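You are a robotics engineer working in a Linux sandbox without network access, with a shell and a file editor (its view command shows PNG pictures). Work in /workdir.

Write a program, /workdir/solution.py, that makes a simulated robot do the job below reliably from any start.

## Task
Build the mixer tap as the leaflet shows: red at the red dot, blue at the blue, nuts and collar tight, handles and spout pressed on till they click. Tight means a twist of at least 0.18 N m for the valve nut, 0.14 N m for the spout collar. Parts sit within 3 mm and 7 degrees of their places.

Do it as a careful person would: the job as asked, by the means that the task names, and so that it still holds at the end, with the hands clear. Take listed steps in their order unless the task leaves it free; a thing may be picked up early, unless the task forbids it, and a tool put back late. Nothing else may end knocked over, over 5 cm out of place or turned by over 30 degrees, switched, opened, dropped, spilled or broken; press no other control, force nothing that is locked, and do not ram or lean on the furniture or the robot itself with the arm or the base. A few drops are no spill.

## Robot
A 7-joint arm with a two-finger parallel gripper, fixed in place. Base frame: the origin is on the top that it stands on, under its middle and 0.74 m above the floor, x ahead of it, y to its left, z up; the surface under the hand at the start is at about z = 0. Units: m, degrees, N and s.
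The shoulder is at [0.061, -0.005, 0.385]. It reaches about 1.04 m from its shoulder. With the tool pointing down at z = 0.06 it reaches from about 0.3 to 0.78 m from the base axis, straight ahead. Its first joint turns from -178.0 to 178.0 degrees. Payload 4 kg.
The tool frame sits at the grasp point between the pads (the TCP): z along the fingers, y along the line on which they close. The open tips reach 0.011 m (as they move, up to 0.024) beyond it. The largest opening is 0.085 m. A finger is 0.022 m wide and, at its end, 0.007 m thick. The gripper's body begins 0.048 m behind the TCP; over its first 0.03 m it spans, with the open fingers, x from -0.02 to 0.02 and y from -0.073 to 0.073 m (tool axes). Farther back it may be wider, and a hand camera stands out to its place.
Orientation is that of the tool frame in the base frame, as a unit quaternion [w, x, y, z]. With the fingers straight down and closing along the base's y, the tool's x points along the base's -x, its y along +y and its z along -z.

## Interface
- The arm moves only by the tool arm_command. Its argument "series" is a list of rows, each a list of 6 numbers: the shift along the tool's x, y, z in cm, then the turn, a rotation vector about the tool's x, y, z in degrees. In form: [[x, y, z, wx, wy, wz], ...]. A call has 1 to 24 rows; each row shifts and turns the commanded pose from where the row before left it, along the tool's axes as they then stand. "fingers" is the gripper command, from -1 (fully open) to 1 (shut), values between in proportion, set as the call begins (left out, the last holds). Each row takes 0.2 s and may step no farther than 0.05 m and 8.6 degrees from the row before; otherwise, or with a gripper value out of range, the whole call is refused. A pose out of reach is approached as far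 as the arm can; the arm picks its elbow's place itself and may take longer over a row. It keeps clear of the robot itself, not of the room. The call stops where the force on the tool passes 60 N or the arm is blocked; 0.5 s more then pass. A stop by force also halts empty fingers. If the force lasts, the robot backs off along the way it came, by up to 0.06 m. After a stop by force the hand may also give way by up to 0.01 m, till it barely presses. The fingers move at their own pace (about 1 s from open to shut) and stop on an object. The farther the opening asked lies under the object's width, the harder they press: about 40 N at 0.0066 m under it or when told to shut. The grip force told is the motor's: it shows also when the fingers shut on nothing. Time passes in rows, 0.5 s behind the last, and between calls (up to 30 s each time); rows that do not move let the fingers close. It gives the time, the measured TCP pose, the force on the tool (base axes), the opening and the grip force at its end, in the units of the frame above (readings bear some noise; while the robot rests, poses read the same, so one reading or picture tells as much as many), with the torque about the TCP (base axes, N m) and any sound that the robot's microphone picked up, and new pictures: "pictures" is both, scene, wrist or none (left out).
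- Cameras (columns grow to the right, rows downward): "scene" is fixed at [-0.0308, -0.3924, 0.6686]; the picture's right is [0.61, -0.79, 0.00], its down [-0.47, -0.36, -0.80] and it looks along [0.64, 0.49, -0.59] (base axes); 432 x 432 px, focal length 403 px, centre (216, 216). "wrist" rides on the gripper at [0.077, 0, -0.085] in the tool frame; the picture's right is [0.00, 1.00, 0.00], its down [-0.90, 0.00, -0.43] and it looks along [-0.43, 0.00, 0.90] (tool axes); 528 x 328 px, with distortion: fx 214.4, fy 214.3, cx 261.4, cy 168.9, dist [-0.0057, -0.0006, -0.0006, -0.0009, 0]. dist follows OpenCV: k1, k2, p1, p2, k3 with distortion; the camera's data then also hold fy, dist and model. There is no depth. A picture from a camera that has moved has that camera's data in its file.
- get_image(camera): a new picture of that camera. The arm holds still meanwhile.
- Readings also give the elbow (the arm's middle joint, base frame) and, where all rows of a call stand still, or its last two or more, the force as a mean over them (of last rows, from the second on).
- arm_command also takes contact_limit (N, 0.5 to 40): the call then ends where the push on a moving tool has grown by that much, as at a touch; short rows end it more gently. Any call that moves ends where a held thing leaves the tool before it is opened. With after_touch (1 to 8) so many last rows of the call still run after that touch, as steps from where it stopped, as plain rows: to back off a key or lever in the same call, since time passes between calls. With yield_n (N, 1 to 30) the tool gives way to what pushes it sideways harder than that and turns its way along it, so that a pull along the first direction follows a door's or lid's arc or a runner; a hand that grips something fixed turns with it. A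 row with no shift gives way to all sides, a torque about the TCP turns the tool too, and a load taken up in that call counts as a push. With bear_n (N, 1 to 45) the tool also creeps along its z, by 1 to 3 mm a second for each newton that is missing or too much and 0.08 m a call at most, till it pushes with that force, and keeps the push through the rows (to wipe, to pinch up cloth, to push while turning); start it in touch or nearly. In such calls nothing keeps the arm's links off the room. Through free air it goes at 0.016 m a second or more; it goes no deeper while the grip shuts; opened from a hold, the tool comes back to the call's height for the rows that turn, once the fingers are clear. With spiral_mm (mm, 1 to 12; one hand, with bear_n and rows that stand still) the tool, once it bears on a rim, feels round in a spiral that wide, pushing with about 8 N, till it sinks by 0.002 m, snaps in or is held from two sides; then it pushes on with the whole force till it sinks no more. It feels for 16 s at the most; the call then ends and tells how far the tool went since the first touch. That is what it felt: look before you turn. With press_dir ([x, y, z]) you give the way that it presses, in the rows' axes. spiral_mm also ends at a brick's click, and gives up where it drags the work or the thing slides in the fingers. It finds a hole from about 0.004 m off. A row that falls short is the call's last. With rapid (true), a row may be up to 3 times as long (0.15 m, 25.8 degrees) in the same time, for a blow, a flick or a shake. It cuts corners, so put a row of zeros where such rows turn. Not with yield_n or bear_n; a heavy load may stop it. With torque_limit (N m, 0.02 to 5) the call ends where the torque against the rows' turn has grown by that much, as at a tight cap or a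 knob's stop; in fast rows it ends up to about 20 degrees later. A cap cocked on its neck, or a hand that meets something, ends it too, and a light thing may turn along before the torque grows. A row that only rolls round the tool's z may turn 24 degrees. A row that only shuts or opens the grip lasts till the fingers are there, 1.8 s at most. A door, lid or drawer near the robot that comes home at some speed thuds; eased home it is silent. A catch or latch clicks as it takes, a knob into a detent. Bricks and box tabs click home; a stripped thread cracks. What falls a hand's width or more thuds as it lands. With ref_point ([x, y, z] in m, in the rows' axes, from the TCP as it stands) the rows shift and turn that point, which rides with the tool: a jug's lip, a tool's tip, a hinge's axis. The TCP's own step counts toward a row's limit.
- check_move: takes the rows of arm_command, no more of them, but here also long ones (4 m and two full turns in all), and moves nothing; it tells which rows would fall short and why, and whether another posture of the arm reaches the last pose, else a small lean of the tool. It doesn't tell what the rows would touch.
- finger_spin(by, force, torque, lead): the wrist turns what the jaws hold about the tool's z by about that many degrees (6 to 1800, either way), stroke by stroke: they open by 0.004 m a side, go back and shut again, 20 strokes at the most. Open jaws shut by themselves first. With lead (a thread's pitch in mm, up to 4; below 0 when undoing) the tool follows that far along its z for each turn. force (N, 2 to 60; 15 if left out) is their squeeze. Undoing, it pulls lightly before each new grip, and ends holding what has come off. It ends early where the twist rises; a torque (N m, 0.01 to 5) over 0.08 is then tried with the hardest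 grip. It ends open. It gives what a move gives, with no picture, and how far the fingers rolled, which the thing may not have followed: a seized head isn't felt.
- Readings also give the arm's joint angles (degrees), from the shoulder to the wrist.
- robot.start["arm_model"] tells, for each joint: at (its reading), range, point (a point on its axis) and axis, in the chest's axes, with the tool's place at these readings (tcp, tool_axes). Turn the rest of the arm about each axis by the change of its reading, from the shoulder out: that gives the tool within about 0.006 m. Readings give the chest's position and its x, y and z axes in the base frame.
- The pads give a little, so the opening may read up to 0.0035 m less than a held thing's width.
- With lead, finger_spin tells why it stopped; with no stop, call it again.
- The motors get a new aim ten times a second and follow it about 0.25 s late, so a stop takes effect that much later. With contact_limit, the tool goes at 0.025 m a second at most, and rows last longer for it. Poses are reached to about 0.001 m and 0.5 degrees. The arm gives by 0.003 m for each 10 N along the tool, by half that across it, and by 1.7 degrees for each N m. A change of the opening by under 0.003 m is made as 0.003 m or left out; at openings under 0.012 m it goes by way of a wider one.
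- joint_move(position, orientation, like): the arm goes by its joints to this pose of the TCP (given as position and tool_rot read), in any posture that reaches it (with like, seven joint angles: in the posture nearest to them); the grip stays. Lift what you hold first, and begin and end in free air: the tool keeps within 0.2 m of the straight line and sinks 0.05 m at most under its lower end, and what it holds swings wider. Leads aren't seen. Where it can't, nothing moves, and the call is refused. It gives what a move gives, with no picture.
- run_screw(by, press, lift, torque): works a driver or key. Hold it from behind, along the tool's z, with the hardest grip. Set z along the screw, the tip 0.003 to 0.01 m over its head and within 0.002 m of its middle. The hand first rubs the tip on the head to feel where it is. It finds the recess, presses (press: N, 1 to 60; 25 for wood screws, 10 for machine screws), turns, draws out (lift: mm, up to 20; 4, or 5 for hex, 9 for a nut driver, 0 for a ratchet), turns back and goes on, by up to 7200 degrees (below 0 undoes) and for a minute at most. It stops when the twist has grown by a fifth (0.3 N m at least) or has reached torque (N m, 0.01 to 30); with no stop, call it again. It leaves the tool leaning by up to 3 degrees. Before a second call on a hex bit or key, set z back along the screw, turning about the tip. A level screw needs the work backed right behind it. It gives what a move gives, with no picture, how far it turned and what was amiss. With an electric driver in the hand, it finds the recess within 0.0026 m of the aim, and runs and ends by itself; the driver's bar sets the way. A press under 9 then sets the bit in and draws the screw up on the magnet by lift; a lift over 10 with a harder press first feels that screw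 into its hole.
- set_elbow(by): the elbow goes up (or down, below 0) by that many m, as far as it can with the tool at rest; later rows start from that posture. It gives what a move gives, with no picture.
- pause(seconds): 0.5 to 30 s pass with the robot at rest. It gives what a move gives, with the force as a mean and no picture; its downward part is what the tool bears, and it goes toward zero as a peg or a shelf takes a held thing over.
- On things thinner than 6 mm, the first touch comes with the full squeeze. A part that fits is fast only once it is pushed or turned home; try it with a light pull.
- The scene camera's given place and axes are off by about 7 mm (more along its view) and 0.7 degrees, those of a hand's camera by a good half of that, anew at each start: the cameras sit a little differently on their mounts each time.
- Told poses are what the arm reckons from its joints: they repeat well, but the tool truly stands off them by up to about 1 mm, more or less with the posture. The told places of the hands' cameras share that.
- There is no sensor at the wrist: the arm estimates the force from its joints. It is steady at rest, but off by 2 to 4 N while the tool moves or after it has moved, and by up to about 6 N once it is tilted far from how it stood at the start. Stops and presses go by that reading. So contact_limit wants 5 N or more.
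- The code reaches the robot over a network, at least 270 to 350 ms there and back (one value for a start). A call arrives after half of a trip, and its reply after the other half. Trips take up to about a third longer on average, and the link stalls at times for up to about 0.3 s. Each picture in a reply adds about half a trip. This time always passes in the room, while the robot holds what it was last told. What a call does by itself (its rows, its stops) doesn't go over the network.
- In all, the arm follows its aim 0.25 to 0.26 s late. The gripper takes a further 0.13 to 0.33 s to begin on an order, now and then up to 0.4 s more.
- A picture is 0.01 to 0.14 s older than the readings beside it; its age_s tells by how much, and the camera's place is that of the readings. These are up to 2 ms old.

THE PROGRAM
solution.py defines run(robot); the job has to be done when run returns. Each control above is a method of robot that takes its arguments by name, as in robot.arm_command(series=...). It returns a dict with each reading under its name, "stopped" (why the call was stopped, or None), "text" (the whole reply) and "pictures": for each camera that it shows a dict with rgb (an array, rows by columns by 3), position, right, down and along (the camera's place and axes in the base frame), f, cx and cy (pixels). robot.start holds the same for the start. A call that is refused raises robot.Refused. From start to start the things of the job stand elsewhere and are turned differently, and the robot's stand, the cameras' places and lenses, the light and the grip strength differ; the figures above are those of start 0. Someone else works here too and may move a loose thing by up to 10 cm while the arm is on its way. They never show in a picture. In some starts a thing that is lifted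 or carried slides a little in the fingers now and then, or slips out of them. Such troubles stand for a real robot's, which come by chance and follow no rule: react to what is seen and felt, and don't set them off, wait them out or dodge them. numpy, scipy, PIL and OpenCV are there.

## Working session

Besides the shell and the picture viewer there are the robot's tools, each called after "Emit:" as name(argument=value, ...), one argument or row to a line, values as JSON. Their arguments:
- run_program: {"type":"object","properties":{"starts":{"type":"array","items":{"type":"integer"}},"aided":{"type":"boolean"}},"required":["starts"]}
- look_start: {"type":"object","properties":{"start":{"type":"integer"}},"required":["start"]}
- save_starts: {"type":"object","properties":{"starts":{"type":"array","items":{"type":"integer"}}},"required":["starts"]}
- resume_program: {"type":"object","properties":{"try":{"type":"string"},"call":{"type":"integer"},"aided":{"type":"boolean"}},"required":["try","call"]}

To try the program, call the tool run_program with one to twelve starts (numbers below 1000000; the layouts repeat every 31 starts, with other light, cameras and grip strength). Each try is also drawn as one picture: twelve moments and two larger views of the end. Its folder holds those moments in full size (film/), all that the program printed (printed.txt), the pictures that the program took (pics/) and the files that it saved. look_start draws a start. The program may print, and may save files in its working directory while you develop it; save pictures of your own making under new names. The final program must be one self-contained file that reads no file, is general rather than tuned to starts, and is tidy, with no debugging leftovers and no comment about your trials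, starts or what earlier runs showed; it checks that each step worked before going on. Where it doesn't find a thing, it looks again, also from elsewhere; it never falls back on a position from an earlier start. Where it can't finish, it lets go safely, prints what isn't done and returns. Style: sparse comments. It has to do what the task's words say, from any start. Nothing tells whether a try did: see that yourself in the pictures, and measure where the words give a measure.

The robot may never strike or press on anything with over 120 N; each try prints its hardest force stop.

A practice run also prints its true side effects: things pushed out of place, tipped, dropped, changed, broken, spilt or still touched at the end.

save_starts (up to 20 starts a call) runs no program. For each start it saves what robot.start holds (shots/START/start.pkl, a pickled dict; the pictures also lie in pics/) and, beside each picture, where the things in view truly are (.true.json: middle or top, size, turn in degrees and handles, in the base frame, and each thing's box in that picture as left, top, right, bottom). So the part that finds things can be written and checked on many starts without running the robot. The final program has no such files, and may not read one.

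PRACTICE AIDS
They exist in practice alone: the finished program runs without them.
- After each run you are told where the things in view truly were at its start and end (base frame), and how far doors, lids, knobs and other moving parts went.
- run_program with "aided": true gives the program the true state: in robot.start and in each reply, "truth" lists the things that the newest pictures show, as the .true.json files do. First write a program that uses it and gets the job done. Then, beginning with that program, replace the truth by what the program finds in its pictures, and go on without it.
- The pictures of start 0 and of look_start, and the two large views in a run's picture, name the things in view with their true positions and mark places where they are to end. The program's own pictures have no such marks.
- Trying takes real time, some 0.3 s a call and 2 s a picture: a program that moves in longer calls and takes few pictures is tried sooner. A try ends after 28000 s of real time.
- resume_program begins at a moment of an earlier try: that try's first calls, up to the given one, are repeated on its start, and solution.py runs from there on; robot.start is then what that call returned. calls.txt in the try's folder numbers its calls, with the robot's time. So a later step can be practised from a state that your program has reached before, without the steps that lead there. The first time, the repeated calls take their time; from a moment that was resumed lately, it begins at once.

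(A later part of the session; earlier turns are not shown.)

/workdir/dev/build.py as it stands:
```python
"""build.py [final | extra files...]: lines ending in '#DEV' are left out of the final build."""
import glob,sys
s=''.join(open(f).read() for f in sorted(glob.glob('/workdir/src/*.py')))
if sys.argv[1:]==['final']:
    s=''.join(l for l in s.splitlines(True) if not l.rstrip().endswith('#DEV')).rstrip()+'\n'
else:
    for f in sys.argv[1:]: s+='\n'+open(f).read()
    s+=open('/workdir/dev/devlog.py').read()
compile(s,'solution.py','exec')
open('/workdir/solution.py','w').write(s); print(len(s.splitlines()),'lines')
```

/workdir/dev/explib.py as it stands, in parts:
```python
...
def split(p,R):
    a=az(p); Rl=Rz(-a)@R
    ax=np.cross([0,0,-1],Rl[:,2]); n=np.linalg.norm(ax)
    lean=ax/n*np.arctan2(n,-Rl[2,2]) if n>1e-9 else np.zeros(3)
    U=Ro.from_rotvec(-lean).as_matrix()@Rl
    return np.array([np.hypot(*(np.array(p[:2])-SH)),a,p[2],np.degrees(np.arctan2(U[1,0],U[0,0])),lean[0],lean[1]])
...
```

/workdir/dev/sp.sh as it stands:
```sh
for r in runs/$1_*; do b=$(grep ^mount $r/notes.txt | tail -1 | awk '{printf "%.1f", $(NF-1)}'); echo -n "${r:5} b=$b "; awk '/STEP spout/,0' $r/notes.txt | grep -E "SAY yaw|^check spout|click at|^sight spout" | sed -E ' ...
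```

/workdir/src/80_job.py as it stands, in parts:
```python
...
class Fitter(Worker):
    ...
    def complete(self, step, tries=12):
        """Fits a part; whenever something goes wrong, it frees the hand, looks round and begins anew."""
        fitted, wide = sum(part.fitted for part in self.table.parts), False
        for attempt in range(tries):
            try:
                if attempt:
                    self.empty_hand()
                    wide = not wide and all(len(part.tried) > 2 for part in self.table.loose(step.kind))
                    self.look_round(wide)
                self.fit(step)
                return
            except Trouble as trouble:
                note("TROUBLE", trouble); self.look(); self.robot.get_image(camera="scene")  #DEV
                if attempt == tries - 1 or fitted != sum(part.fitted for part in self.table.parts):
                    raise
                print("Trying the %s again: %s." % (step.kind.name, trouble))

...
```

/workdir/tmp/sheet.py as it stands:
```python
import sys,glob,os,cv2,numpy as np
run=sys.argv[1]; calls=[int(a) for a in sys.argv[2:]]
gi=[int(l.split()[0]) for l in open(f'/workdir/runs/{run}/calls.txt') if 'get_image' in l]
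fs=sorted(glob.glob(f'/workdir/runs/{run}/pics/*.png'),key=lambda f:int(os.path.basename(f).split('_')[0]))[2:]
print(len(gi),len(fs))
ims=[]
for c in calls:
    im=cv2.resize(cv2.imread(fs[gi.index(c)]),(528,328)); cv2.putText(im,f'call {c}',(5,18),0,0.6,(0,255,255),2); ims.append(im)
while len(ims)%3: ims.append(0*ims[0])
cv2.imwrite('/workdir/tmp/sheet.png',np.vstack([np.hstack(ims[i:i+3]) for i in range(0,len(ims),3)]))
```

```bash
cd /workdir; cp -r src bak/src_055; bash dev/sp.sh 055; awk '/STEP nut/,/STEP bush/' runs/055_start118/notes.txt | grep -E "^(STEP|TROUBLE|sight|SAY|in hand|hold|lowered|check)" | cut -c1-165 | head -40; grep "^check.*cartridge" runs/055_start118/notes.txt
```

```text
055_start113 b=-90.1 sight 81+90 T171.0 t1 [e 2.2 s0.81 T-92.0] [e 1.0 s0.78 T-91.0] c20 chk 0.66/0.2 T-90.0 
055_start118 b=-0.0 sight -163+90 T-72.0 t1 [e -4.2 s0.73 T5.0] [e -2.3 s0.64 T3.0] [e 1.1 s0.65 T1.0] c20 chk 0.48/0.4 T2.0 
055_start119 b=0.2 sight -167+90 T-76.0 t1 [e -1.6 s0.55 T1.0] [e -0.2 s0.59 T-1.0] c20 chk 0.39/1.4 T-2.0 
055_start120 b=-0.2 sight 178+90 T-92.0 t1 [e -0.2 s0.71 T0.0] c20 chk 0.48/0.8 T-1.0 
055_start121 b=0.0 sight 152+90 T-118.0 t1 [e -1.8 s0.62 T2.0] [e -0.8 s0.61 T1.0] c32 chk 0.39/0.2 T-1.0 
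055_start122 b=45.0 sight -156+90 T-66.0 t1 [e -1.2 s0.77 T47.0] c20 chk 0.59/1.0 T46.0 
STEP nut 0
sight nut [0.7685 0.2054 0.    ] [0.3633 0.0641 0.    ] 0 0.91 TRUE [0.767, 0.204] yaw -153.0 tilt 0 z [0.0, 0.014]
in hand [-2.3643 -0.3144 27.5749] 0.0356
hold [ 0.491  -0.0184  0.    ] 0.67 best 0.67 at 0 0.0351 [0.437  0.2299 0.1164] TRUE [0.436, 0.23] yaw -140.0 tilt 0 z [0.117, 0.131]
lowered -0.3 [ 0.3074 -0.2686] aimed [0. 0.] True
check nut dz -1.5 0.61/0.0 TRUE [0.435, 0.23] yaw -178.0 tilt 0 z [0.064, 0.078]
STEP nut 0
sight nut [0.334  0.0121 0.    ] [ 1.0274 -2.0343  0.    ] 0 0.88 TRUE [0.332, 0.013] yaw 105.0 tilt 0 z [0.0, 0.014]
in hand [ 2.3661 -0.3295 26.7829] 0.0349
hold [0.0969 0.3936 0.    ] 0.59 best 0.63 at 0 0.0349 [0.587  0.2305 0.1157] TRUE [0.586, 0.23] yaw 125.0 tilt 1 z [0.113, 0.128]
lowered 2.7 [-0.7182  0.2913] aimed [0. 0.] True
lowered 2.9 [-0.0217  0.0623] aimed [0.6 0. ] True
lowered 3.2 [-0.5854  0.0877] aimed [-1.6 -0.8] True
lowered 3.0 [0.4818 0.0653] aimed [ 1.4 -0. ] True
lowered 6.3 [-2.3077 -1.4101] aimed [-3.2 -0. ] True
lowered 3.1 [0.437 0.299] aimed [0.  1.6] True
lowered 6.5 [-1.0756  3.086 ] aimed [-0.2  1.8] True
lowered 4.2 [0.827  0.3952] aimed [ 0.4 -1.4] True
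lowered 8.2 [-0.1483 -3.5305] aimed [ 0.  -1.4] True
lowered 4.9 [0.3681 0.1654] aimed [-0.  -1.2] True
lowered 8.1 [-2.8127 -0.6337] aimed [-1.8  0.6] True
lowered 4.7 [0.1548 0.1935] aimed [-1.2  1. ] True
lowered 4.9 [-0.1634  0.031 ] aimed [ 1.4 -0.8] True
lowered 4.9 [0.3916 0.4525] aimed [ 1.4 -0.8] True
lowered 8.4 [ 2.7954 -1.7457] aimed [ 1.2 -1. ] True
lowered 5.0 [0.906  0.1807] aimed [ 1. -1.] True
TROUBLE the nut does not find its seat
SAY close 0 8] yaw 120.0 tilt 0 z [0.0, 0.014]
sight nut [0.5928 0.1086 0.    ] [ 0.4379 -0.0244  0.    ] 0 0.88 TRUE [0.591, 0.108] yaw 120.0 tilt 0 z [0.0, 0.014]
in hand [-0.3227 -0.3443 25.521 ] 0.0351
TROUBLE stopped in row 4: the held thing left the tool; the commanded pose is now the measured one
SAY close 0 6] yaw 118.0 tilt 0 z [0.0, 0.014]
sight nut [0.5917 0.1161 0.    ] [ 0.412 -0.138  0.   ] 0 0.88 TRUE [0.59, 0.116] yaw 118.0 tilt 0 z [0.0, 0.014]
in hand [-0.7089 -0.3387 26.3251] 0.0349
hold [0.5556 0.0157 0.    ] 0.59 best 0.59 at 0 0.0349 [0.5874 0.2304 0.1167] TRUE [0.586, 0.23] yaw 127.0 tilt 0 z [0.117, 0.131]
lowered 0.4 [-0.0292  0.2036] aimed [0. 0.] True
check nut dz -3.9 0.41/0.0 TRUE [0.585, 0.23] yaw 59.0 tilt 0 z [0.064, 0.078]
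STEP bush 0
check red cartridge dz -1.2 0.57/0.0 TRUE [0.436, 0.23] yaw -7.0 tilt 0 z [0.054, 0.108]
check blue cartridge dz -1.0 0.63/0.0 TRUE [0.586, 0.23] yaw -110.0 tilt 0 z [0.054, 0.108]
```

```bash
cd /workdir && python dev/build.py final && grep -cE "note\(|DEV|truth|_tb|sys\.|open\(" solution.py; awk 'length>120 {print FNR": "$0}' solution.py; python -c "import solution" && md5sum solution.py && cp solution.py bak/final_056.py
```

```text
1796 lines
0
93442d1fdaef94732fd4dace9360536b  solution.py
```

Emit:
run_program(
  starts=[50013,50014,50015,50016,50017,50018],
)

```text
start 50013: the program ran to its end; ended at 987 s after 561 calls; force stops 0; side effects: none; picture: runs/056_start50013/film.png
truly, at the start (base frame, m): seat seal middle [0.577, 0.08, 0.007], turned -20.0 degrees; red cartridge middle [0.715, 0.123, 0.027], turned -49.0 degrees; valve shroud middle [0.429, 0.08, 0.014], turned -92.0 degrees; seat seal middle [0.614, -0.012, 0.007], turned -74.0 degrees; blue cartridge middle [0.327, 0.171, 0.027], turned -176.0 degrees; valve shroud middle [0.655, 0.069, 0.014], turned -32.0 degrees; spout bush middle [0.318, 0.112, 0.014], turned 32.0 degrees; valve nut middle [0.239, 0.14, 0.007], turned -96.0 degrees; red tap handle middle [0.476, 0.286, 0.014], turned -77.0 degrees; valve nut middle [0.824, 0.146, 0.007], turned 15.0 degrees; blue tap handle middle [0.813, 0.241, 0.014], turned -98.0 degrees; spout collar middle [0.533, 0.367, 0.007], turned 4.0 degrees; swan spout middle [0.609, 0.289, 0.089], turned -96.0 degrees; leaflet middle [0.574, 0.507, 0.133], turned 1.0 degrees; spout block middle [0.656, 0.284, 0.024], turned -6.0 degrees
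truly, at the end (base frame, m): valve shroud middle [0.636, 0.18, 0.074], turned -82.0 degrees; valve shroud middle [0.485, 0.18, 0.074], turned -22.0 degrees; red tap handle middle [0.485, 0.18, 0.104], turned -90.0 degrees; blue tap handle middle [0.635, 0.18, 0.104], turned -90.0 degrees; spout collar middle [0.56, 0.18, 0.071], turned -26.0 degrees; swan spout middle [0.559, 0.134, 0.129], turned -1.0 degrees; spout block middle [0.657, 0.285, 0.024], turned -5.0 degrees; leaflet middle [0.574, 0.507, 0.133], turned 1.0 degrees
The tap is built.

start 50014: the program ran to its end; ended at 992 s after 543 calls; force stops 0; side effects: none; picture: runs/056_start50014/film.png
truly, at the start (base frame, m): seat seal middle [0.507, 0.084, 0.007], turned 99.0 degrees; red cartridge middle [0.571, 0.097, 0.027], turned -32.0 degrees; valve shroud middle [0.422, 0.098, 0.014], turned 65.0 degrees; seat seal middle [0.737, 0.193, 0.007], turned 173.0 degrees; blue cartridge middle [0.662, 0.056, 0.027], turned -118.0 degrees; valve shroud middle [0.833, 0.223, 0.014], turned -77.0 degrees; spout bush middle [0.554, 0.142, 0.014], turned 86.0 degrees; valve nut middle [0.267, 0.201, 0.007], turned 45.0 degrees; red tap handle middle [0.299, 0.301, 0.014], turned -63.0 degrees; valve nut middle [0.815, 0.111, 0.007], turned -148.0 degrees; blue tap handle middle [0.723, 0.314, 0.014], turned 120.0 degrees; spout collar middle [0.5, 0.333, 0.007], turned 4.0 degrees; swan spout middle [0.557, 0.337, 0.089], turned -86.0 degrees; leaflet middle [0.634, 0.524, 0.133], turned 3.0 degrees; spout block middle [0.604, 0.34, 0.024], turned 4.0 degrees
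truly, at the end (base frame, m): valve shroud middle [0.486, 0.23, 0.074], turned 75.0 degrees; valve shroud middle [0.635, 0.23, 0.074], turned -58.0 degrees; red tap handle middle [0.485, 0.23, 0.104], turned -91.0 degrees; blue tap handle middle [0.634, 0.23, 0.104], turned 179.0 degrees; spout collar middle [0.56, 0.23, 0.071], turned -67.0 degrees; swan spout middle [0.561, 0.184, 0.129], turned 1.0 degrees; spout block middle [0.606, 0.341, 0.024], turned 2.0 degrees; leaflet middle [0.634, 0.524, 0.133], turned 3.0 degrees
The tap is built.

start 50015: the program ran to its end; ended at 1018 s after 557 calls; force stops 0; side effects: none; picture: runs/056_start50015/film.png
truly, at the start (base frame, m): seat seal middle [0.331, 0.377, 0.007], turned -132.0 degrees; red cartridge middle [0.687, 0.236, 0.027], turned -37.0 degrees; valve shroud middle [0.206, 0.046, 0.014], turned -162.0 degrees; seat seal middle [0.6, 0.622, 0.007], turned 33.0 degrees; blue cartridge middle [0.448, 0.1, 0.027], turned 144.0 degrees; valve shroud middle [0.649, 0.503, 0.014], turned -94.0 degrees; spout bush middle [0.585, 0.244, 0.014], turned -175.0 degrees; valve nut middle [0.326, 0.107, 0.007], turned 24.0 degrees; red tap handle middle [0.24, 0.147, 0.014], turned 117.0 degrees; valve nut middle [0.638, 0.379, 0.007], turned 138.0 degrees; blue tap handle middle [0.533, 0.549, 0.014], turned 74.0 degrees; spout collar middle [0.311, 0.269, 0.007], turned 174.0 degrees; swan spout middle [0.422, 0.383, 0.089], turned -20.0 degrees; leaflet middle [0.266, 0.539, 0.133], turned 40.0 degrees; spout block middle [0.438, 0.427, 0.024], turned 70.0 degrees
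truly, at the end (base frame, m): valve shroud middle [0.499, 0.329, 0.074], turned -136.0 degrees; valve shroud middle [0.393, 0.223, 0.074], turned -99.0 degrees; red tap handle middle [0.393, 0.222, 0.104], turned 45.0 degrees; blue tap handle middle [0.498, 0.328, 0.104], turned 45.0 degrees; spout collar middle [0.445, 0.276, 0.071], turned -160.0 degrees; swan spout middle [0.478, 0.244, 0.129], turned 45.0 degrees; spout block middle [0.438, 0.426, 0.024], turned 68.0 degrees; leaflet middle [0.266, 0.539, 0.133], turned 40.0 degrees
Trying the seal again: the fingers did not get the seal.
The tap is built.

start 50016: the program ran to its end; ended at 994 s after 524 calls; force stops 0; side effects: none; picture: runs/056_start50016/film.png
truly, at the start (base frame, m): seat seal middle [0.401, 0.642, 0.007], turned -148.0 degrees; red cartridge middle [-0.074, 0.289, 0.027], turned -103.0 degrees; valve shroud middle [0.131, 0.568, 0.014], turned 54.0 degrees; seat seal middle [0.384, 0.487, 0.007], turned -47.0 degrees; blue cartridge middle [0.493, 0.622, 0.027], turned -142.0 degrees; valve shroud middle [0.049, 0.528, 0.014], turned -138.0 degrees; spout bush middle [0.272, 0.592, 0.014], turned -120.0 degrees; valve nut middle [0.206, 0.751, 0.007], turned 71.0 degrees; red tap handle middle [0.457, 0.532, 0.014], turned 180.0 degrees; valve nut middle [0.08, 0.437, 0.007], turned 10.0 degrees; blue tap handle middle [0.099, 0.343, 0.014], turned -32.0 degrees; spout collar middle [0.292, 0.39, 0.007], turned -140.0 degrees; swan spout middle [0.248, 0.353, 0.089], turned 130.0 degrees; spout block middle [0.212, 0.322, 0.024], turned -140.0 degrees; leaflet middle [0.433, 0.247, 0.133], turned -134.0 degrees
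truly, at the end (base frame, m): valve shroud middle [0.315, 0.556, 0.074], turned 39.0 degrees; valve shroud middle [0.209, 0.449, 0.074], turned -152.0 degrees; red tap handle middle [0.315, 0.555, 0.104], turned -135.0 degrees; blue tap handle middle [0.208, 0.449, 0.104], turned -45.0 degrees; spout collar middle [0.262, 0.502, 0.071], turned -159.0 degrees; swan spout middle [0.23, 0.535, 0.129], turned -136.0 degrees; spout block middle [0.213, 0.322, 0.024], turned -144.0 degrees; leaflet middle [0.433, 0.247, 0.133], turned -134.0 degrees
Trying the seal again: the fingers did not get the seal.
The tap is built.

start 50017: the program ran to its end; ended at 922 s after 515 calls; force stops 0; side effects: none; picture: runs/056_start50017/film.png
truly, at the start (base frame, m): seat seal middle [0.273, 0.281, 0.007], turned -127.0 degrees; red cartridge middle [0.782, 0.134, 0.027], turned 20.0 degrees; valve shroud middle [0.294, -0.013, 0.014], turned -161.0 degrees; seat seal middle [0.664, 0.184, 0.007], turned 133.0 degrees; blue cartridge middle [0.495, 0.145, 0.027], turned -59.0 degrees; valve shroud middle [0.574, 0.121, 0.014], turned 88.0 degrees; spout bush middle [0.144, 0.277, 0.014], turned 69.0 degrees; valve nut middle [0.219, 0.066, 0.007], turned -114.0 degrees; red tap handle middle [0.389, 0.383, 0.014], turned -169.0 degrees; valve nut middle [0.661, -0.018, 0.007], turned 84.0 degrees; blue tap handle middle [0.748, 0.214, 0.014], turned 101.0 degrees; spout collar middle [0.444, 0.297, 0.007], turned 169.0 degrees; swan spout middle [0.525, 0.356, 0.089], turned -91.0 degrees; leaflet middle [0.453, 0.544, 0.133], turned -1.0 degrees; spout block middle [0.573, 0.355, 0.024], turned -1.0 degrees
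truly, at the end (base frame, m): valve shroud middle [0.535, 0.23, 0.074], turned -131.0 degrees; valve shroud middle [0.386, 0.23, 0.074], turned 118.0 degrees; red tap handle middle [0.385, 0.23, 0.104], turned 180.0 degrees; blue tap handle middle [0.535, 0.229, 0.104], turned 91.0 degrees; spout collar middle [0.46, 0.23, 0.071], turned -72.0 degrees; swan spout middle [0.46, 0.184, 0.129], turned 0.0 degrees; spout block middle [0.572, 0.356, 0.024], turned -1.0 degrees; leaflet middle [0.453, 0.544, 0.133], turned -1.0 degrees
The tap is built.

start 50018: the program ran to its end; ended at 882 s after 485 calls; force stops 0; side effects: none; picture: runs/056_start50018/film.png
truly, at the start (base frame, m): seat seal middle [0.586, 0.244, 0.007], turned 158.0 degrees; red cartridge middle [0.327, 0.203, 0.027], turned 176.0 degrees; valve shroud middle [0.708, 0.296, 0.014], turned -130.0 degrees; seat seal middle [0.316, -0.042, 0.007], turned -129.0 degrees; blue cartridge middle [0.648, 0.186, 0.027], turned -147.0 degrees; valve shroud middle [0.254, 0.03, 0.014], turned 74.0 degrees; spout bush middle [0.814, 0.129, 0.014], turned 147.0 degrees; valve nut middle [0.646, 0.26, 0.007], turned 67.0 degrees; red tap handle middle [0.635, 0.053, 0.014], turned 96.0 degrees; valve nut middle [0.206, -0.231, 0.007], turned -117.0 degrees; blue tap handle middle [0.318, -0.157, 0.014], turned 85.0 degrees; spout collar middle [0.57, -0.007, 0.007], turned -129.0 degrees; swan spout middle [0.534, -0.052, 0.089], turned 141.0 degrees; leaflet middle [0.697, -0.169, 0.133], turned -135.0 degrees; spout block middle [0.505, -0.089, 0.024], turned -129.0 degrees
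truly, at the end (base frame, m): valve shroud middle [0.421, 0.025, 0.074], turned -144.0 degrees; valve shroud middle [0.527, 0.131, 0.074], turned 79.0 degrees; red tap handle middle [0.527, 0.131, 0.104], turned 135.0 degrees; blue tap handle middle [0.421, 0.024, 0.104], turned 135.0 degrees; spout collar middle [0.474, 0.078, 0.071], turned -114.0 degrees; swan spout middle [0.441, 0.11, 0.129], turned -135.0 degrees; spout block middle [0.504, -0.087, 0.024], turned -131.0 degrees; leaflet middle [0.697, -0.169, 0.133], turned -135.0 degrees
The tap is built.
```

```bash
cd /workdir && cat > dev/hidden.py <<'EOF'
"""hidden.py BATCH: after the cartridges, after the collar, at the end; and the view before each look round."""
import sys,glob,os,cv2,numpy as np
rows=[]; extra=[]
for run in sorted(glob.glob(f'/workdir/runs/{sys.argv[1]}_*')):
    gi=[int(l.split()[0]) for l in open(run+'/calls.txt') if 'get_image' in l]
    fs=sorted(glob.glob(run+'/pics/*.png'),key=lambda f:int(os.path.basename(f).split('_')[0]))[2:]
    def im(k):
        a=cv2.imread(fs[k])[20:280,134:394].copy(); cv2.putText(a,f'{run[-5:]} #{gi[k]}',(3,14),0,0.5,(0,255,255),1); return a
    d=np.diff(gi); gaps=sorted(np.argsort(-d)[:3])
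    rows.append(np.vstack([im(gaps[0]-3),im(gaps[-1]+1),im(len(gi)-1)]))
    k=20
    while k<len(d)-11:
        if (d[k:k+11]==2).all():
            k+= d[k+11]==2
            extra.append(np.hstack([im(k-1),im(k+12)])); k+=12
        k+=1
out=np.hstack(rows)
while len(extra)%3: extra.append(np.zeros((260,520,3),np.uint8))
for i in range(0,len(extra),3): out=np.vstack([out,np.hstack(extra[i:i+3])[:,:out.shape[1]]])
cv2.imwrite('/workdir/tmp/sheet.png',out)
EOF
python dev/hidden.py 056
```

```text
(no output)
```

View /workdir/tmp/sheet.png

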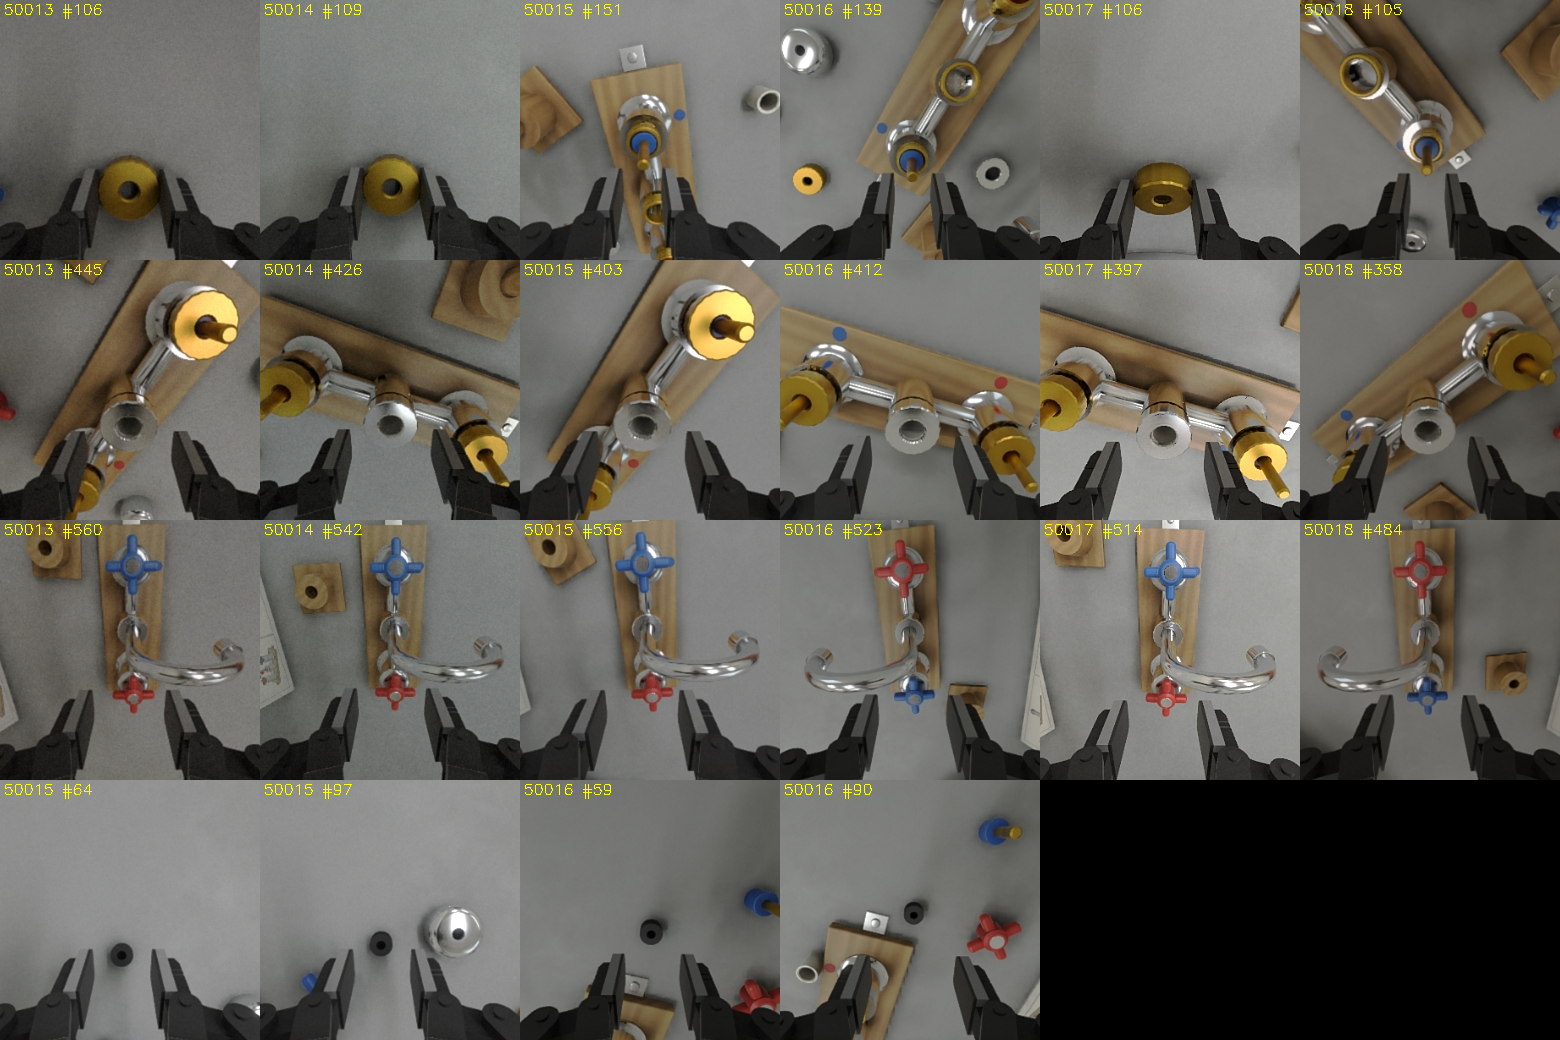

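Emit:
run_program(
  starts=[50019,50020,50021,50022,50023,50024],
)

```text
start 50019: the program ran to its end; ended at 857 s after 487 calls; force stops 0; side effects: none; picture: runs/057_start50019/film.png
truly, at the start (base frame, m): seat seal middle [0.417, 0.48, 0.007], turned 1.0 degrees; red cartridge middle [0.483, 0.198, 0.027], turned 168.0 degrees; valve shroud middle [0.309, 0.046, 0.014], turned -128.0 degrees; seat seal middle [0.784, 0.091, 0.007], turned -119.0 degrees; blue cartridge middle [0.352, 0.107, 0.027], turned -105.0 degrees; valve shroud middle [0.588, 0.048, 0.014], turned -51.0 degrees; spout bush middle [0.168, 0.284, 0.014], turned 10.0 degrees; valve nut middle [0.262, 0.145, 0.007], turned 69.0 degrees; red tap handle middle [0.351, 0.387, 0.014], turned 74.0 degrees; valve nut middle [0.577, 0.128, 0.007], turned 22.0 degrees; blue tap handle middle [0.699, 0.295, 0.014], turned -2.0 degrees; spout collar middle [0.438, 0.352, 0.007], turned 126.0 degrees; swan spout middle [0.526, 0.42, 0.089], turned -95.0 degrees
truly, at the end (base frame, m): valve shroud middle [0.536, 0.28, 0.074], turned -108.0 degrees; valve shroud middle [0.386, 0.28, 0.074], turned -21.0 degrees; red tap handle middle [0.385, 0.28, 0.104], turned 90.0 degrees; blue tap handle middle [0.535, 0.28, 0.104], turned 0.0 degrees; spout collar middle [0.46, 0.28, 0.071], turned 55.0 degrees; swan spout middle [0.46, 0.234, 0.129], turned 0.0 degrees; spout block middle [0.574, 0.415, 0.024], turned -6.0 degrees; leaflet middle [0.48, 0.611, 0.133], turned 0.0 degrees
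The tap is built.

start 50020: the program ran to its end; ended at 900 s after 499 calls; force stops 0; side effects: none; picture: runs/057_start50020/film.png
truly, at the start (base frame, m): seat seal middle [0.323, -0.232, 0.007], turned 144.0 degrees; red cartridge middle [0.476, -0.201, 0.027], turned 96.0 degrees; valve shroud middle [0.286, 0.011, 0.014], turned -115.0 degrees; seat seal middle [0.593, -0.341, 0.007], turned 15.0 degrees; blue cartridge middle [0.219, -0.126, 0.027], turned 126.0 degrees; valve shroud middle [0.42, -0.269, 0.014], turned -82.0 degrees; spout bush middle [0.402, -0.091, 0.014], turned -69.0 degrees; valve nut middle [0.295, -0.106, 0.007], turned -90.0 degrees; red tap handle middle [0.351, 0.065, 0.014], turned 101.0 degrees; valve nut middle [0.646, -0.304, 0.007], turned -168.0 degrees; blue tap handle middle [0.715, -0.195, 0.014], turned -55.0 degrees; spout collar middle [0.524, 0.005, 0.007], turned -25.0 degrees; swan spout middle [0.576, -0.019, 0.089], turned -115.0 degrees; spout block middle [0.619, -0.039, 0.024], turned -25.0 degrees; leaflet middle [0.688, 0.135, 0.133], turned -43.0 degrees
truly, at the end (base frame, m): valve shroud middle [0.542, -0.145, 0.074], turned -130.0 degrees; valve shroud middle [0.435, -0.039, 0.074], turned -46.0 degrees; red tap handle middle [0.436, -0.039, 0.104], turned 46.0 degrees; blue tap handle middle [0.54, -0.145, 0.104], turned -45.0 degrees; spout collar middle [0.488, -0.092, 0.071], turned -117.0 degrees; swan spout middle [0.456, -0.124, 0.129], turned -45.0 degrees; spout block middle [0.619, -0.04, 0.024], turned -27.0 degrees; leaflet middle [0.688, 0.135, 0.133], turned -43.0 degrees
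The tap is built.

start 50021: the program ran to its end; ended at 954 s after 515 calls; force stops 0; side effects: none; picture: runs/057_start50021/film.png
truly, at the start (base frame, m): seat seal middle [0.332, 0.263, 0.007], turned 100.0 degrees; red cartridge middle [0.587, 0.401, 0.027], turned 20.0 degrees; valve shroud middle [0.431, 0.133, 0.014], turned -107.0 degrees; seat seal middle [0.732, 0.186, 0.007], turned -167.0 degrees; blue cartridge middle [0.487, 0.063, 0.027], turned -127.0 degrees; valve shroud middle [0.835, 0.433, 0.014], turned -71.0 degrees; spout bush middle [0.495, 0.307, 0.014], turned 84.0 degrees; valve nut middle [0.34, 0.101, 0.007], turned 90.0 degrees; red tap handle middle [0.381, 0.325, 0.014], turned 96.0 degrees; valve nut middle [0.874, 0.061, 0.007], turned -166.0 degrees; blue tap handle middle [0.745, 0.112, 0.014], turned 55.0 degrees; spout collar middle [0.554, 0.345, 0.007], turned 2.0 degrees; swan spout middle [0.611, 0.347, 0.089], turned -88.0 degrees; leaflet middle [0.531, 0.554, 0.133], turned 4.0 degrees
truly, at the end (base frame, m): valve shroud middle [0.485, 0.23, 0.074], turned -97.0 degrees; valve shroud middle [0.635, 0.23, 0.074], turned -11.0 degrees; red tap handle middle [0.485, 0.23, 0.104], turned 90.0 degrees; blue tap handle middle [0.634, 0.23, 0.104], turned 91.0 degrees; spout collar middle [0.56, 0.23, 0.071], turned -28.0 degrees; swan spout middle [0.561, 0.184, 0.129], turned 1.0 degrees; spout block middle [0.659, 0.347, 0.024], turned -1.0 degrees; leaflet middle [0.531, 0.554, 0.133], turned 4.0 degrees
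The tap is built.

start 50022: the program ran to its end; ended at 1660 s after 915 calls; force stops 0; side effects: none; picture: runs/057_start50022/film.png
truly, at the start (base frame, m): seat seal middle [0.359, 0.391, 0.007], turned 6.0 degrees; red cartridge middle [0.527, 0.171, 0.027], turned -34.0 degrees; valve shroud middle [0.354, 0.036, 0.014], turned -171.0 degrees; seat seal middle [0.653, 0.224, 0.007], turned 73.0 degrees; blue cartridge middle [0.289, 0.133, 0.027], turned -2.0 degrees; valve shroud middle [0.867, 0.369, 0.014], turned 179.0 degrees; spout bush middle [0.52, 0.111, 0.014], turned -117.0 degrees; valve nut middle [0.279, 0.332, 0.007], turned 131.0 degrees; red tap handle middle [0.285, 0.424, 0.014], turned -93.0 degrees; valve nut middle [0.823, 0.197, 0.007], turned 136.0 degrees; blue tap handle middle [0.758, 0.325, 0.014], turned 101.0 degrees; spout collar middle [0.443, 0.371, 0.007], turned 98.0 degrees; swan spout middle [0.57, 0.399, 0.089], turned -64.0 degrees
truly, at the end (base frame, m): valve shroud middle [0.435, 0.279, 0.074], turned -141.0 degrees; valve shroud middle [0.585, 0.28, 0.074], turned -101.0 degrees; red tap handle middle [0.435, 0.28, 0.104], turned -91.0 degrees; blue tap handle middle [0.584, 0.28, 0.104], turned 92.0 degrees; spout collar middle [0.51, 0.28, 0.071], turned 62.0 degrees; swan spout middle [0.511, 0.234, 0.129], turned 1.0 degrees; spout block middle [0.614, 0.418, 0.024], turned 25.0 degrees; leaflet middle [0.554, 0.597, 0.133], turned 2.0 degrees
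Trying the seal again: the fingers did not get the seal.
Trying the seal again: stopped in row 4: the held thing left the tool; the commanded pose is now the measured one.
Trying the nut again: stopped in row 9: the held thing left the tool; the commanded pose is now the measured one.
Trying the nut again: the nut does not find its seat.
Trying the nut again: the nut does not find its seat.
Trying the nut again: stopped in row 4: the held thing left the tool; the commanded pose is now the measured one.
Trying the spout again: the spout is not where it was.
The tap is built.

start 50023: the program ran to its end; ended at 948 s after 544 calls; force stops 0; side effects: none; picture: runs/057_start50023/film.png
truly, at the start (base frame, m): seat seal middle [0.125, -0.227, 0.007], turned 141.0 degrees; red cartridge middle [0.218, -0.717, 0.027], turned 139.0 degrees; valve shroud middle [0.285, -0.175, 0.014], turned -102.0 degrees; seat seal middle [0.168, -0.49, 0.007], turned -36.0 degrees; blue cartridge middle [0.209, -0.286, 0.027], turned -112.0 degrees; valve shroud middle [0.09, -0.574, 0.014], turned -19.0 degrees; spout bush middle [0.291, -0.691, 0.014], turned 121.0 degrees; valve nut middle [0.311, -0.087, 0.007], turned 120.0 degrees; red tap handle middle [0.337, -0.256, 0.014], turned -113.0 degrees; valve nut middle [0.219, -0.766, 0.007], turned 175.0 degrees; blue tap handle middle [0.359, -0.674, 0.014], turned 25.0 degrees; spout collar middle [0.303, -0.403, 0.007], turned -111.0 degrees; swan spout middle [0.392, -0.53, 0.089], turned 171.0 degrees; spout block middle [0.385, -0.576, 0.024], turned -99.0 degrees
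truly, at the end (base frame, m): valve shroud middle [0.23, -0.536, 0.074], turned -142.0 degrees; valve shroud middle [0.23, -0.385, 0.074], turned 1.0 degrees; red tap handle middle [0.23, -0.385, 0.104], turned -90.0 degrees; blue tap handle middle [0.23, -0.535, 0.104], turned 90.0 degrees; spout collar middle [0.23, -0.46, 0.071], turned -172.0 degrees; swan spout middle [0.184, -0.46, 0.129], turned -90.0 degrees; spout block middle [0.385, -0.577, 0.024], turned -98.0 degrees; leaflet middle [0.564, -0.41, 0.133], turned -91.0 degrees
Trying the shroud again: the fingers did not get the shroud.
The tap is built.

start 50024: the program ran to its end; ended at 1068 s after 584 calls; force stops 0; side effects: none; picture: runs/057_start50024/film.png
truly, at the start (base frame, m): seat seal middle [0.536, 0.589, 0.007], turned -3.0 degrees; red cartridge middle [0.332, 0.02, 0.027], turned -11.0 degrees; valve shroud middle [0.419, 0.309, 0.014], turned 113.0 degrees; seat seal middle [0.298, 0.267, 0.007], turned -83.0 degrees; blue cartridge middle [0.381, 0.233, 0.027], turned -65.0 degrees; valve shroud middle [0.223, 0.128, 0.014], turned -80.0 degrees; spout bush middle [0.642, 0.328, 0.014], turned -137.0 degrees; valve nut middle [0.463, 0.49, 0.007], turned 47.0 degrees; red tap handle middle [0.702, 0.274, 0.014], turned -175.0 degrees; valve nut middle [0.351, -0.12, 0.007], turned -135.0 degrees; blue tap handle middle [0.49, -0.053, 0.014], turned 34.0 degrees; spout collar middle [0.62, 0.196, 0.007], turned 100.0 degrees; swan spout middle [0.542, 0.117, 0.089], turned 143.0 degrees
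truly, at the end (base frame, m): valve shroud middle [0.527, 0.273, 0.074], turned 89.0 degrees; valve shroud middle [0.421, 0.166, 0.074], turned -146.0 degrees; red tap handle middle [0.527, 0.272, 0.104], turned 135.0 degrees; blue tap handle middle [0.421, 0.165, 0.104], turned -45.0 degrees; spout collar middle [0.474, 0.219, 0.071], turned 103.0 degrees; swan spout middle [0.441, 0.251, 0.129], turned -134.0 degrees; spout block middle [0.512, 0.081, 0.024], turned -129.0 degrees; leaflet middle [0.755, 0.073, 0.133], turned -138.0 degrees
Trying the seal again: stopped in row 15: the held thing left the tool; the commanded pose is now the measured one.
Trying the shroud again: stopped in row 1: the held thing left the tool; the commanded pose is now the measured one.
The tap is built.
```

```bash
cd /workdir; md5sum solution.py bak/final_056.py runs/057_start50022/solution.py; ls runs/057_start50022; ls runs/057_start50022/pics | wc -l; grep get_image runs/057_start50022/calls.txt | awk '{if ($1-p>2) printf "%s ", $1; else printf "."; p=$1}'; echo; grep get_image runs/057_start50024/calls.txt | awk '$1<200{if ($1-p>2) printf "%s ", $1; else printf "."; p=$1}'; echo; python dev/hidden.py 057
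```

```text
93442d1fdaef94732fd4dace9360536b  solution.py
93442d1fdaef94732fd4dace9360536b  bak/final_056.py
93442d1fdaef94732fd4dace9360536b  runs/057_start50022/solution.py
calls.txt
film
film.png
pics
printed.txt
solution.py
380
..5 ..............36 39 42 45 52 ...........77 80 83 88 ...........113 116 119 128 131 134 145 148 151 160 163 166 175 179 182 187 266 270 273 283 286 293 ...........318 321 324 328 337 340 344 386 ...........411 414 417 421 463 ...........488 491 494 499 ...........524 527 530 540 544 555 558 563 631 635 638 642 647 651 654 658 739 742 745 749 754 757 760 771 774 779 784 789 793 797 806 810 813 823 826 830 844 848 851 ...........876 880 892 899 905 912 .
.................35 38 41 45 48 56 59 62 69 ...........95 98 134 137 140 149 152 156 165 168 171 176 
```

```bash
cd /workdir && cp tmp/sheet.png tmp/sheet57.png && python tmp/sheet.py 057_start50022 145 175 344 421 558 563 631 739 912
```

```text
188 188
```

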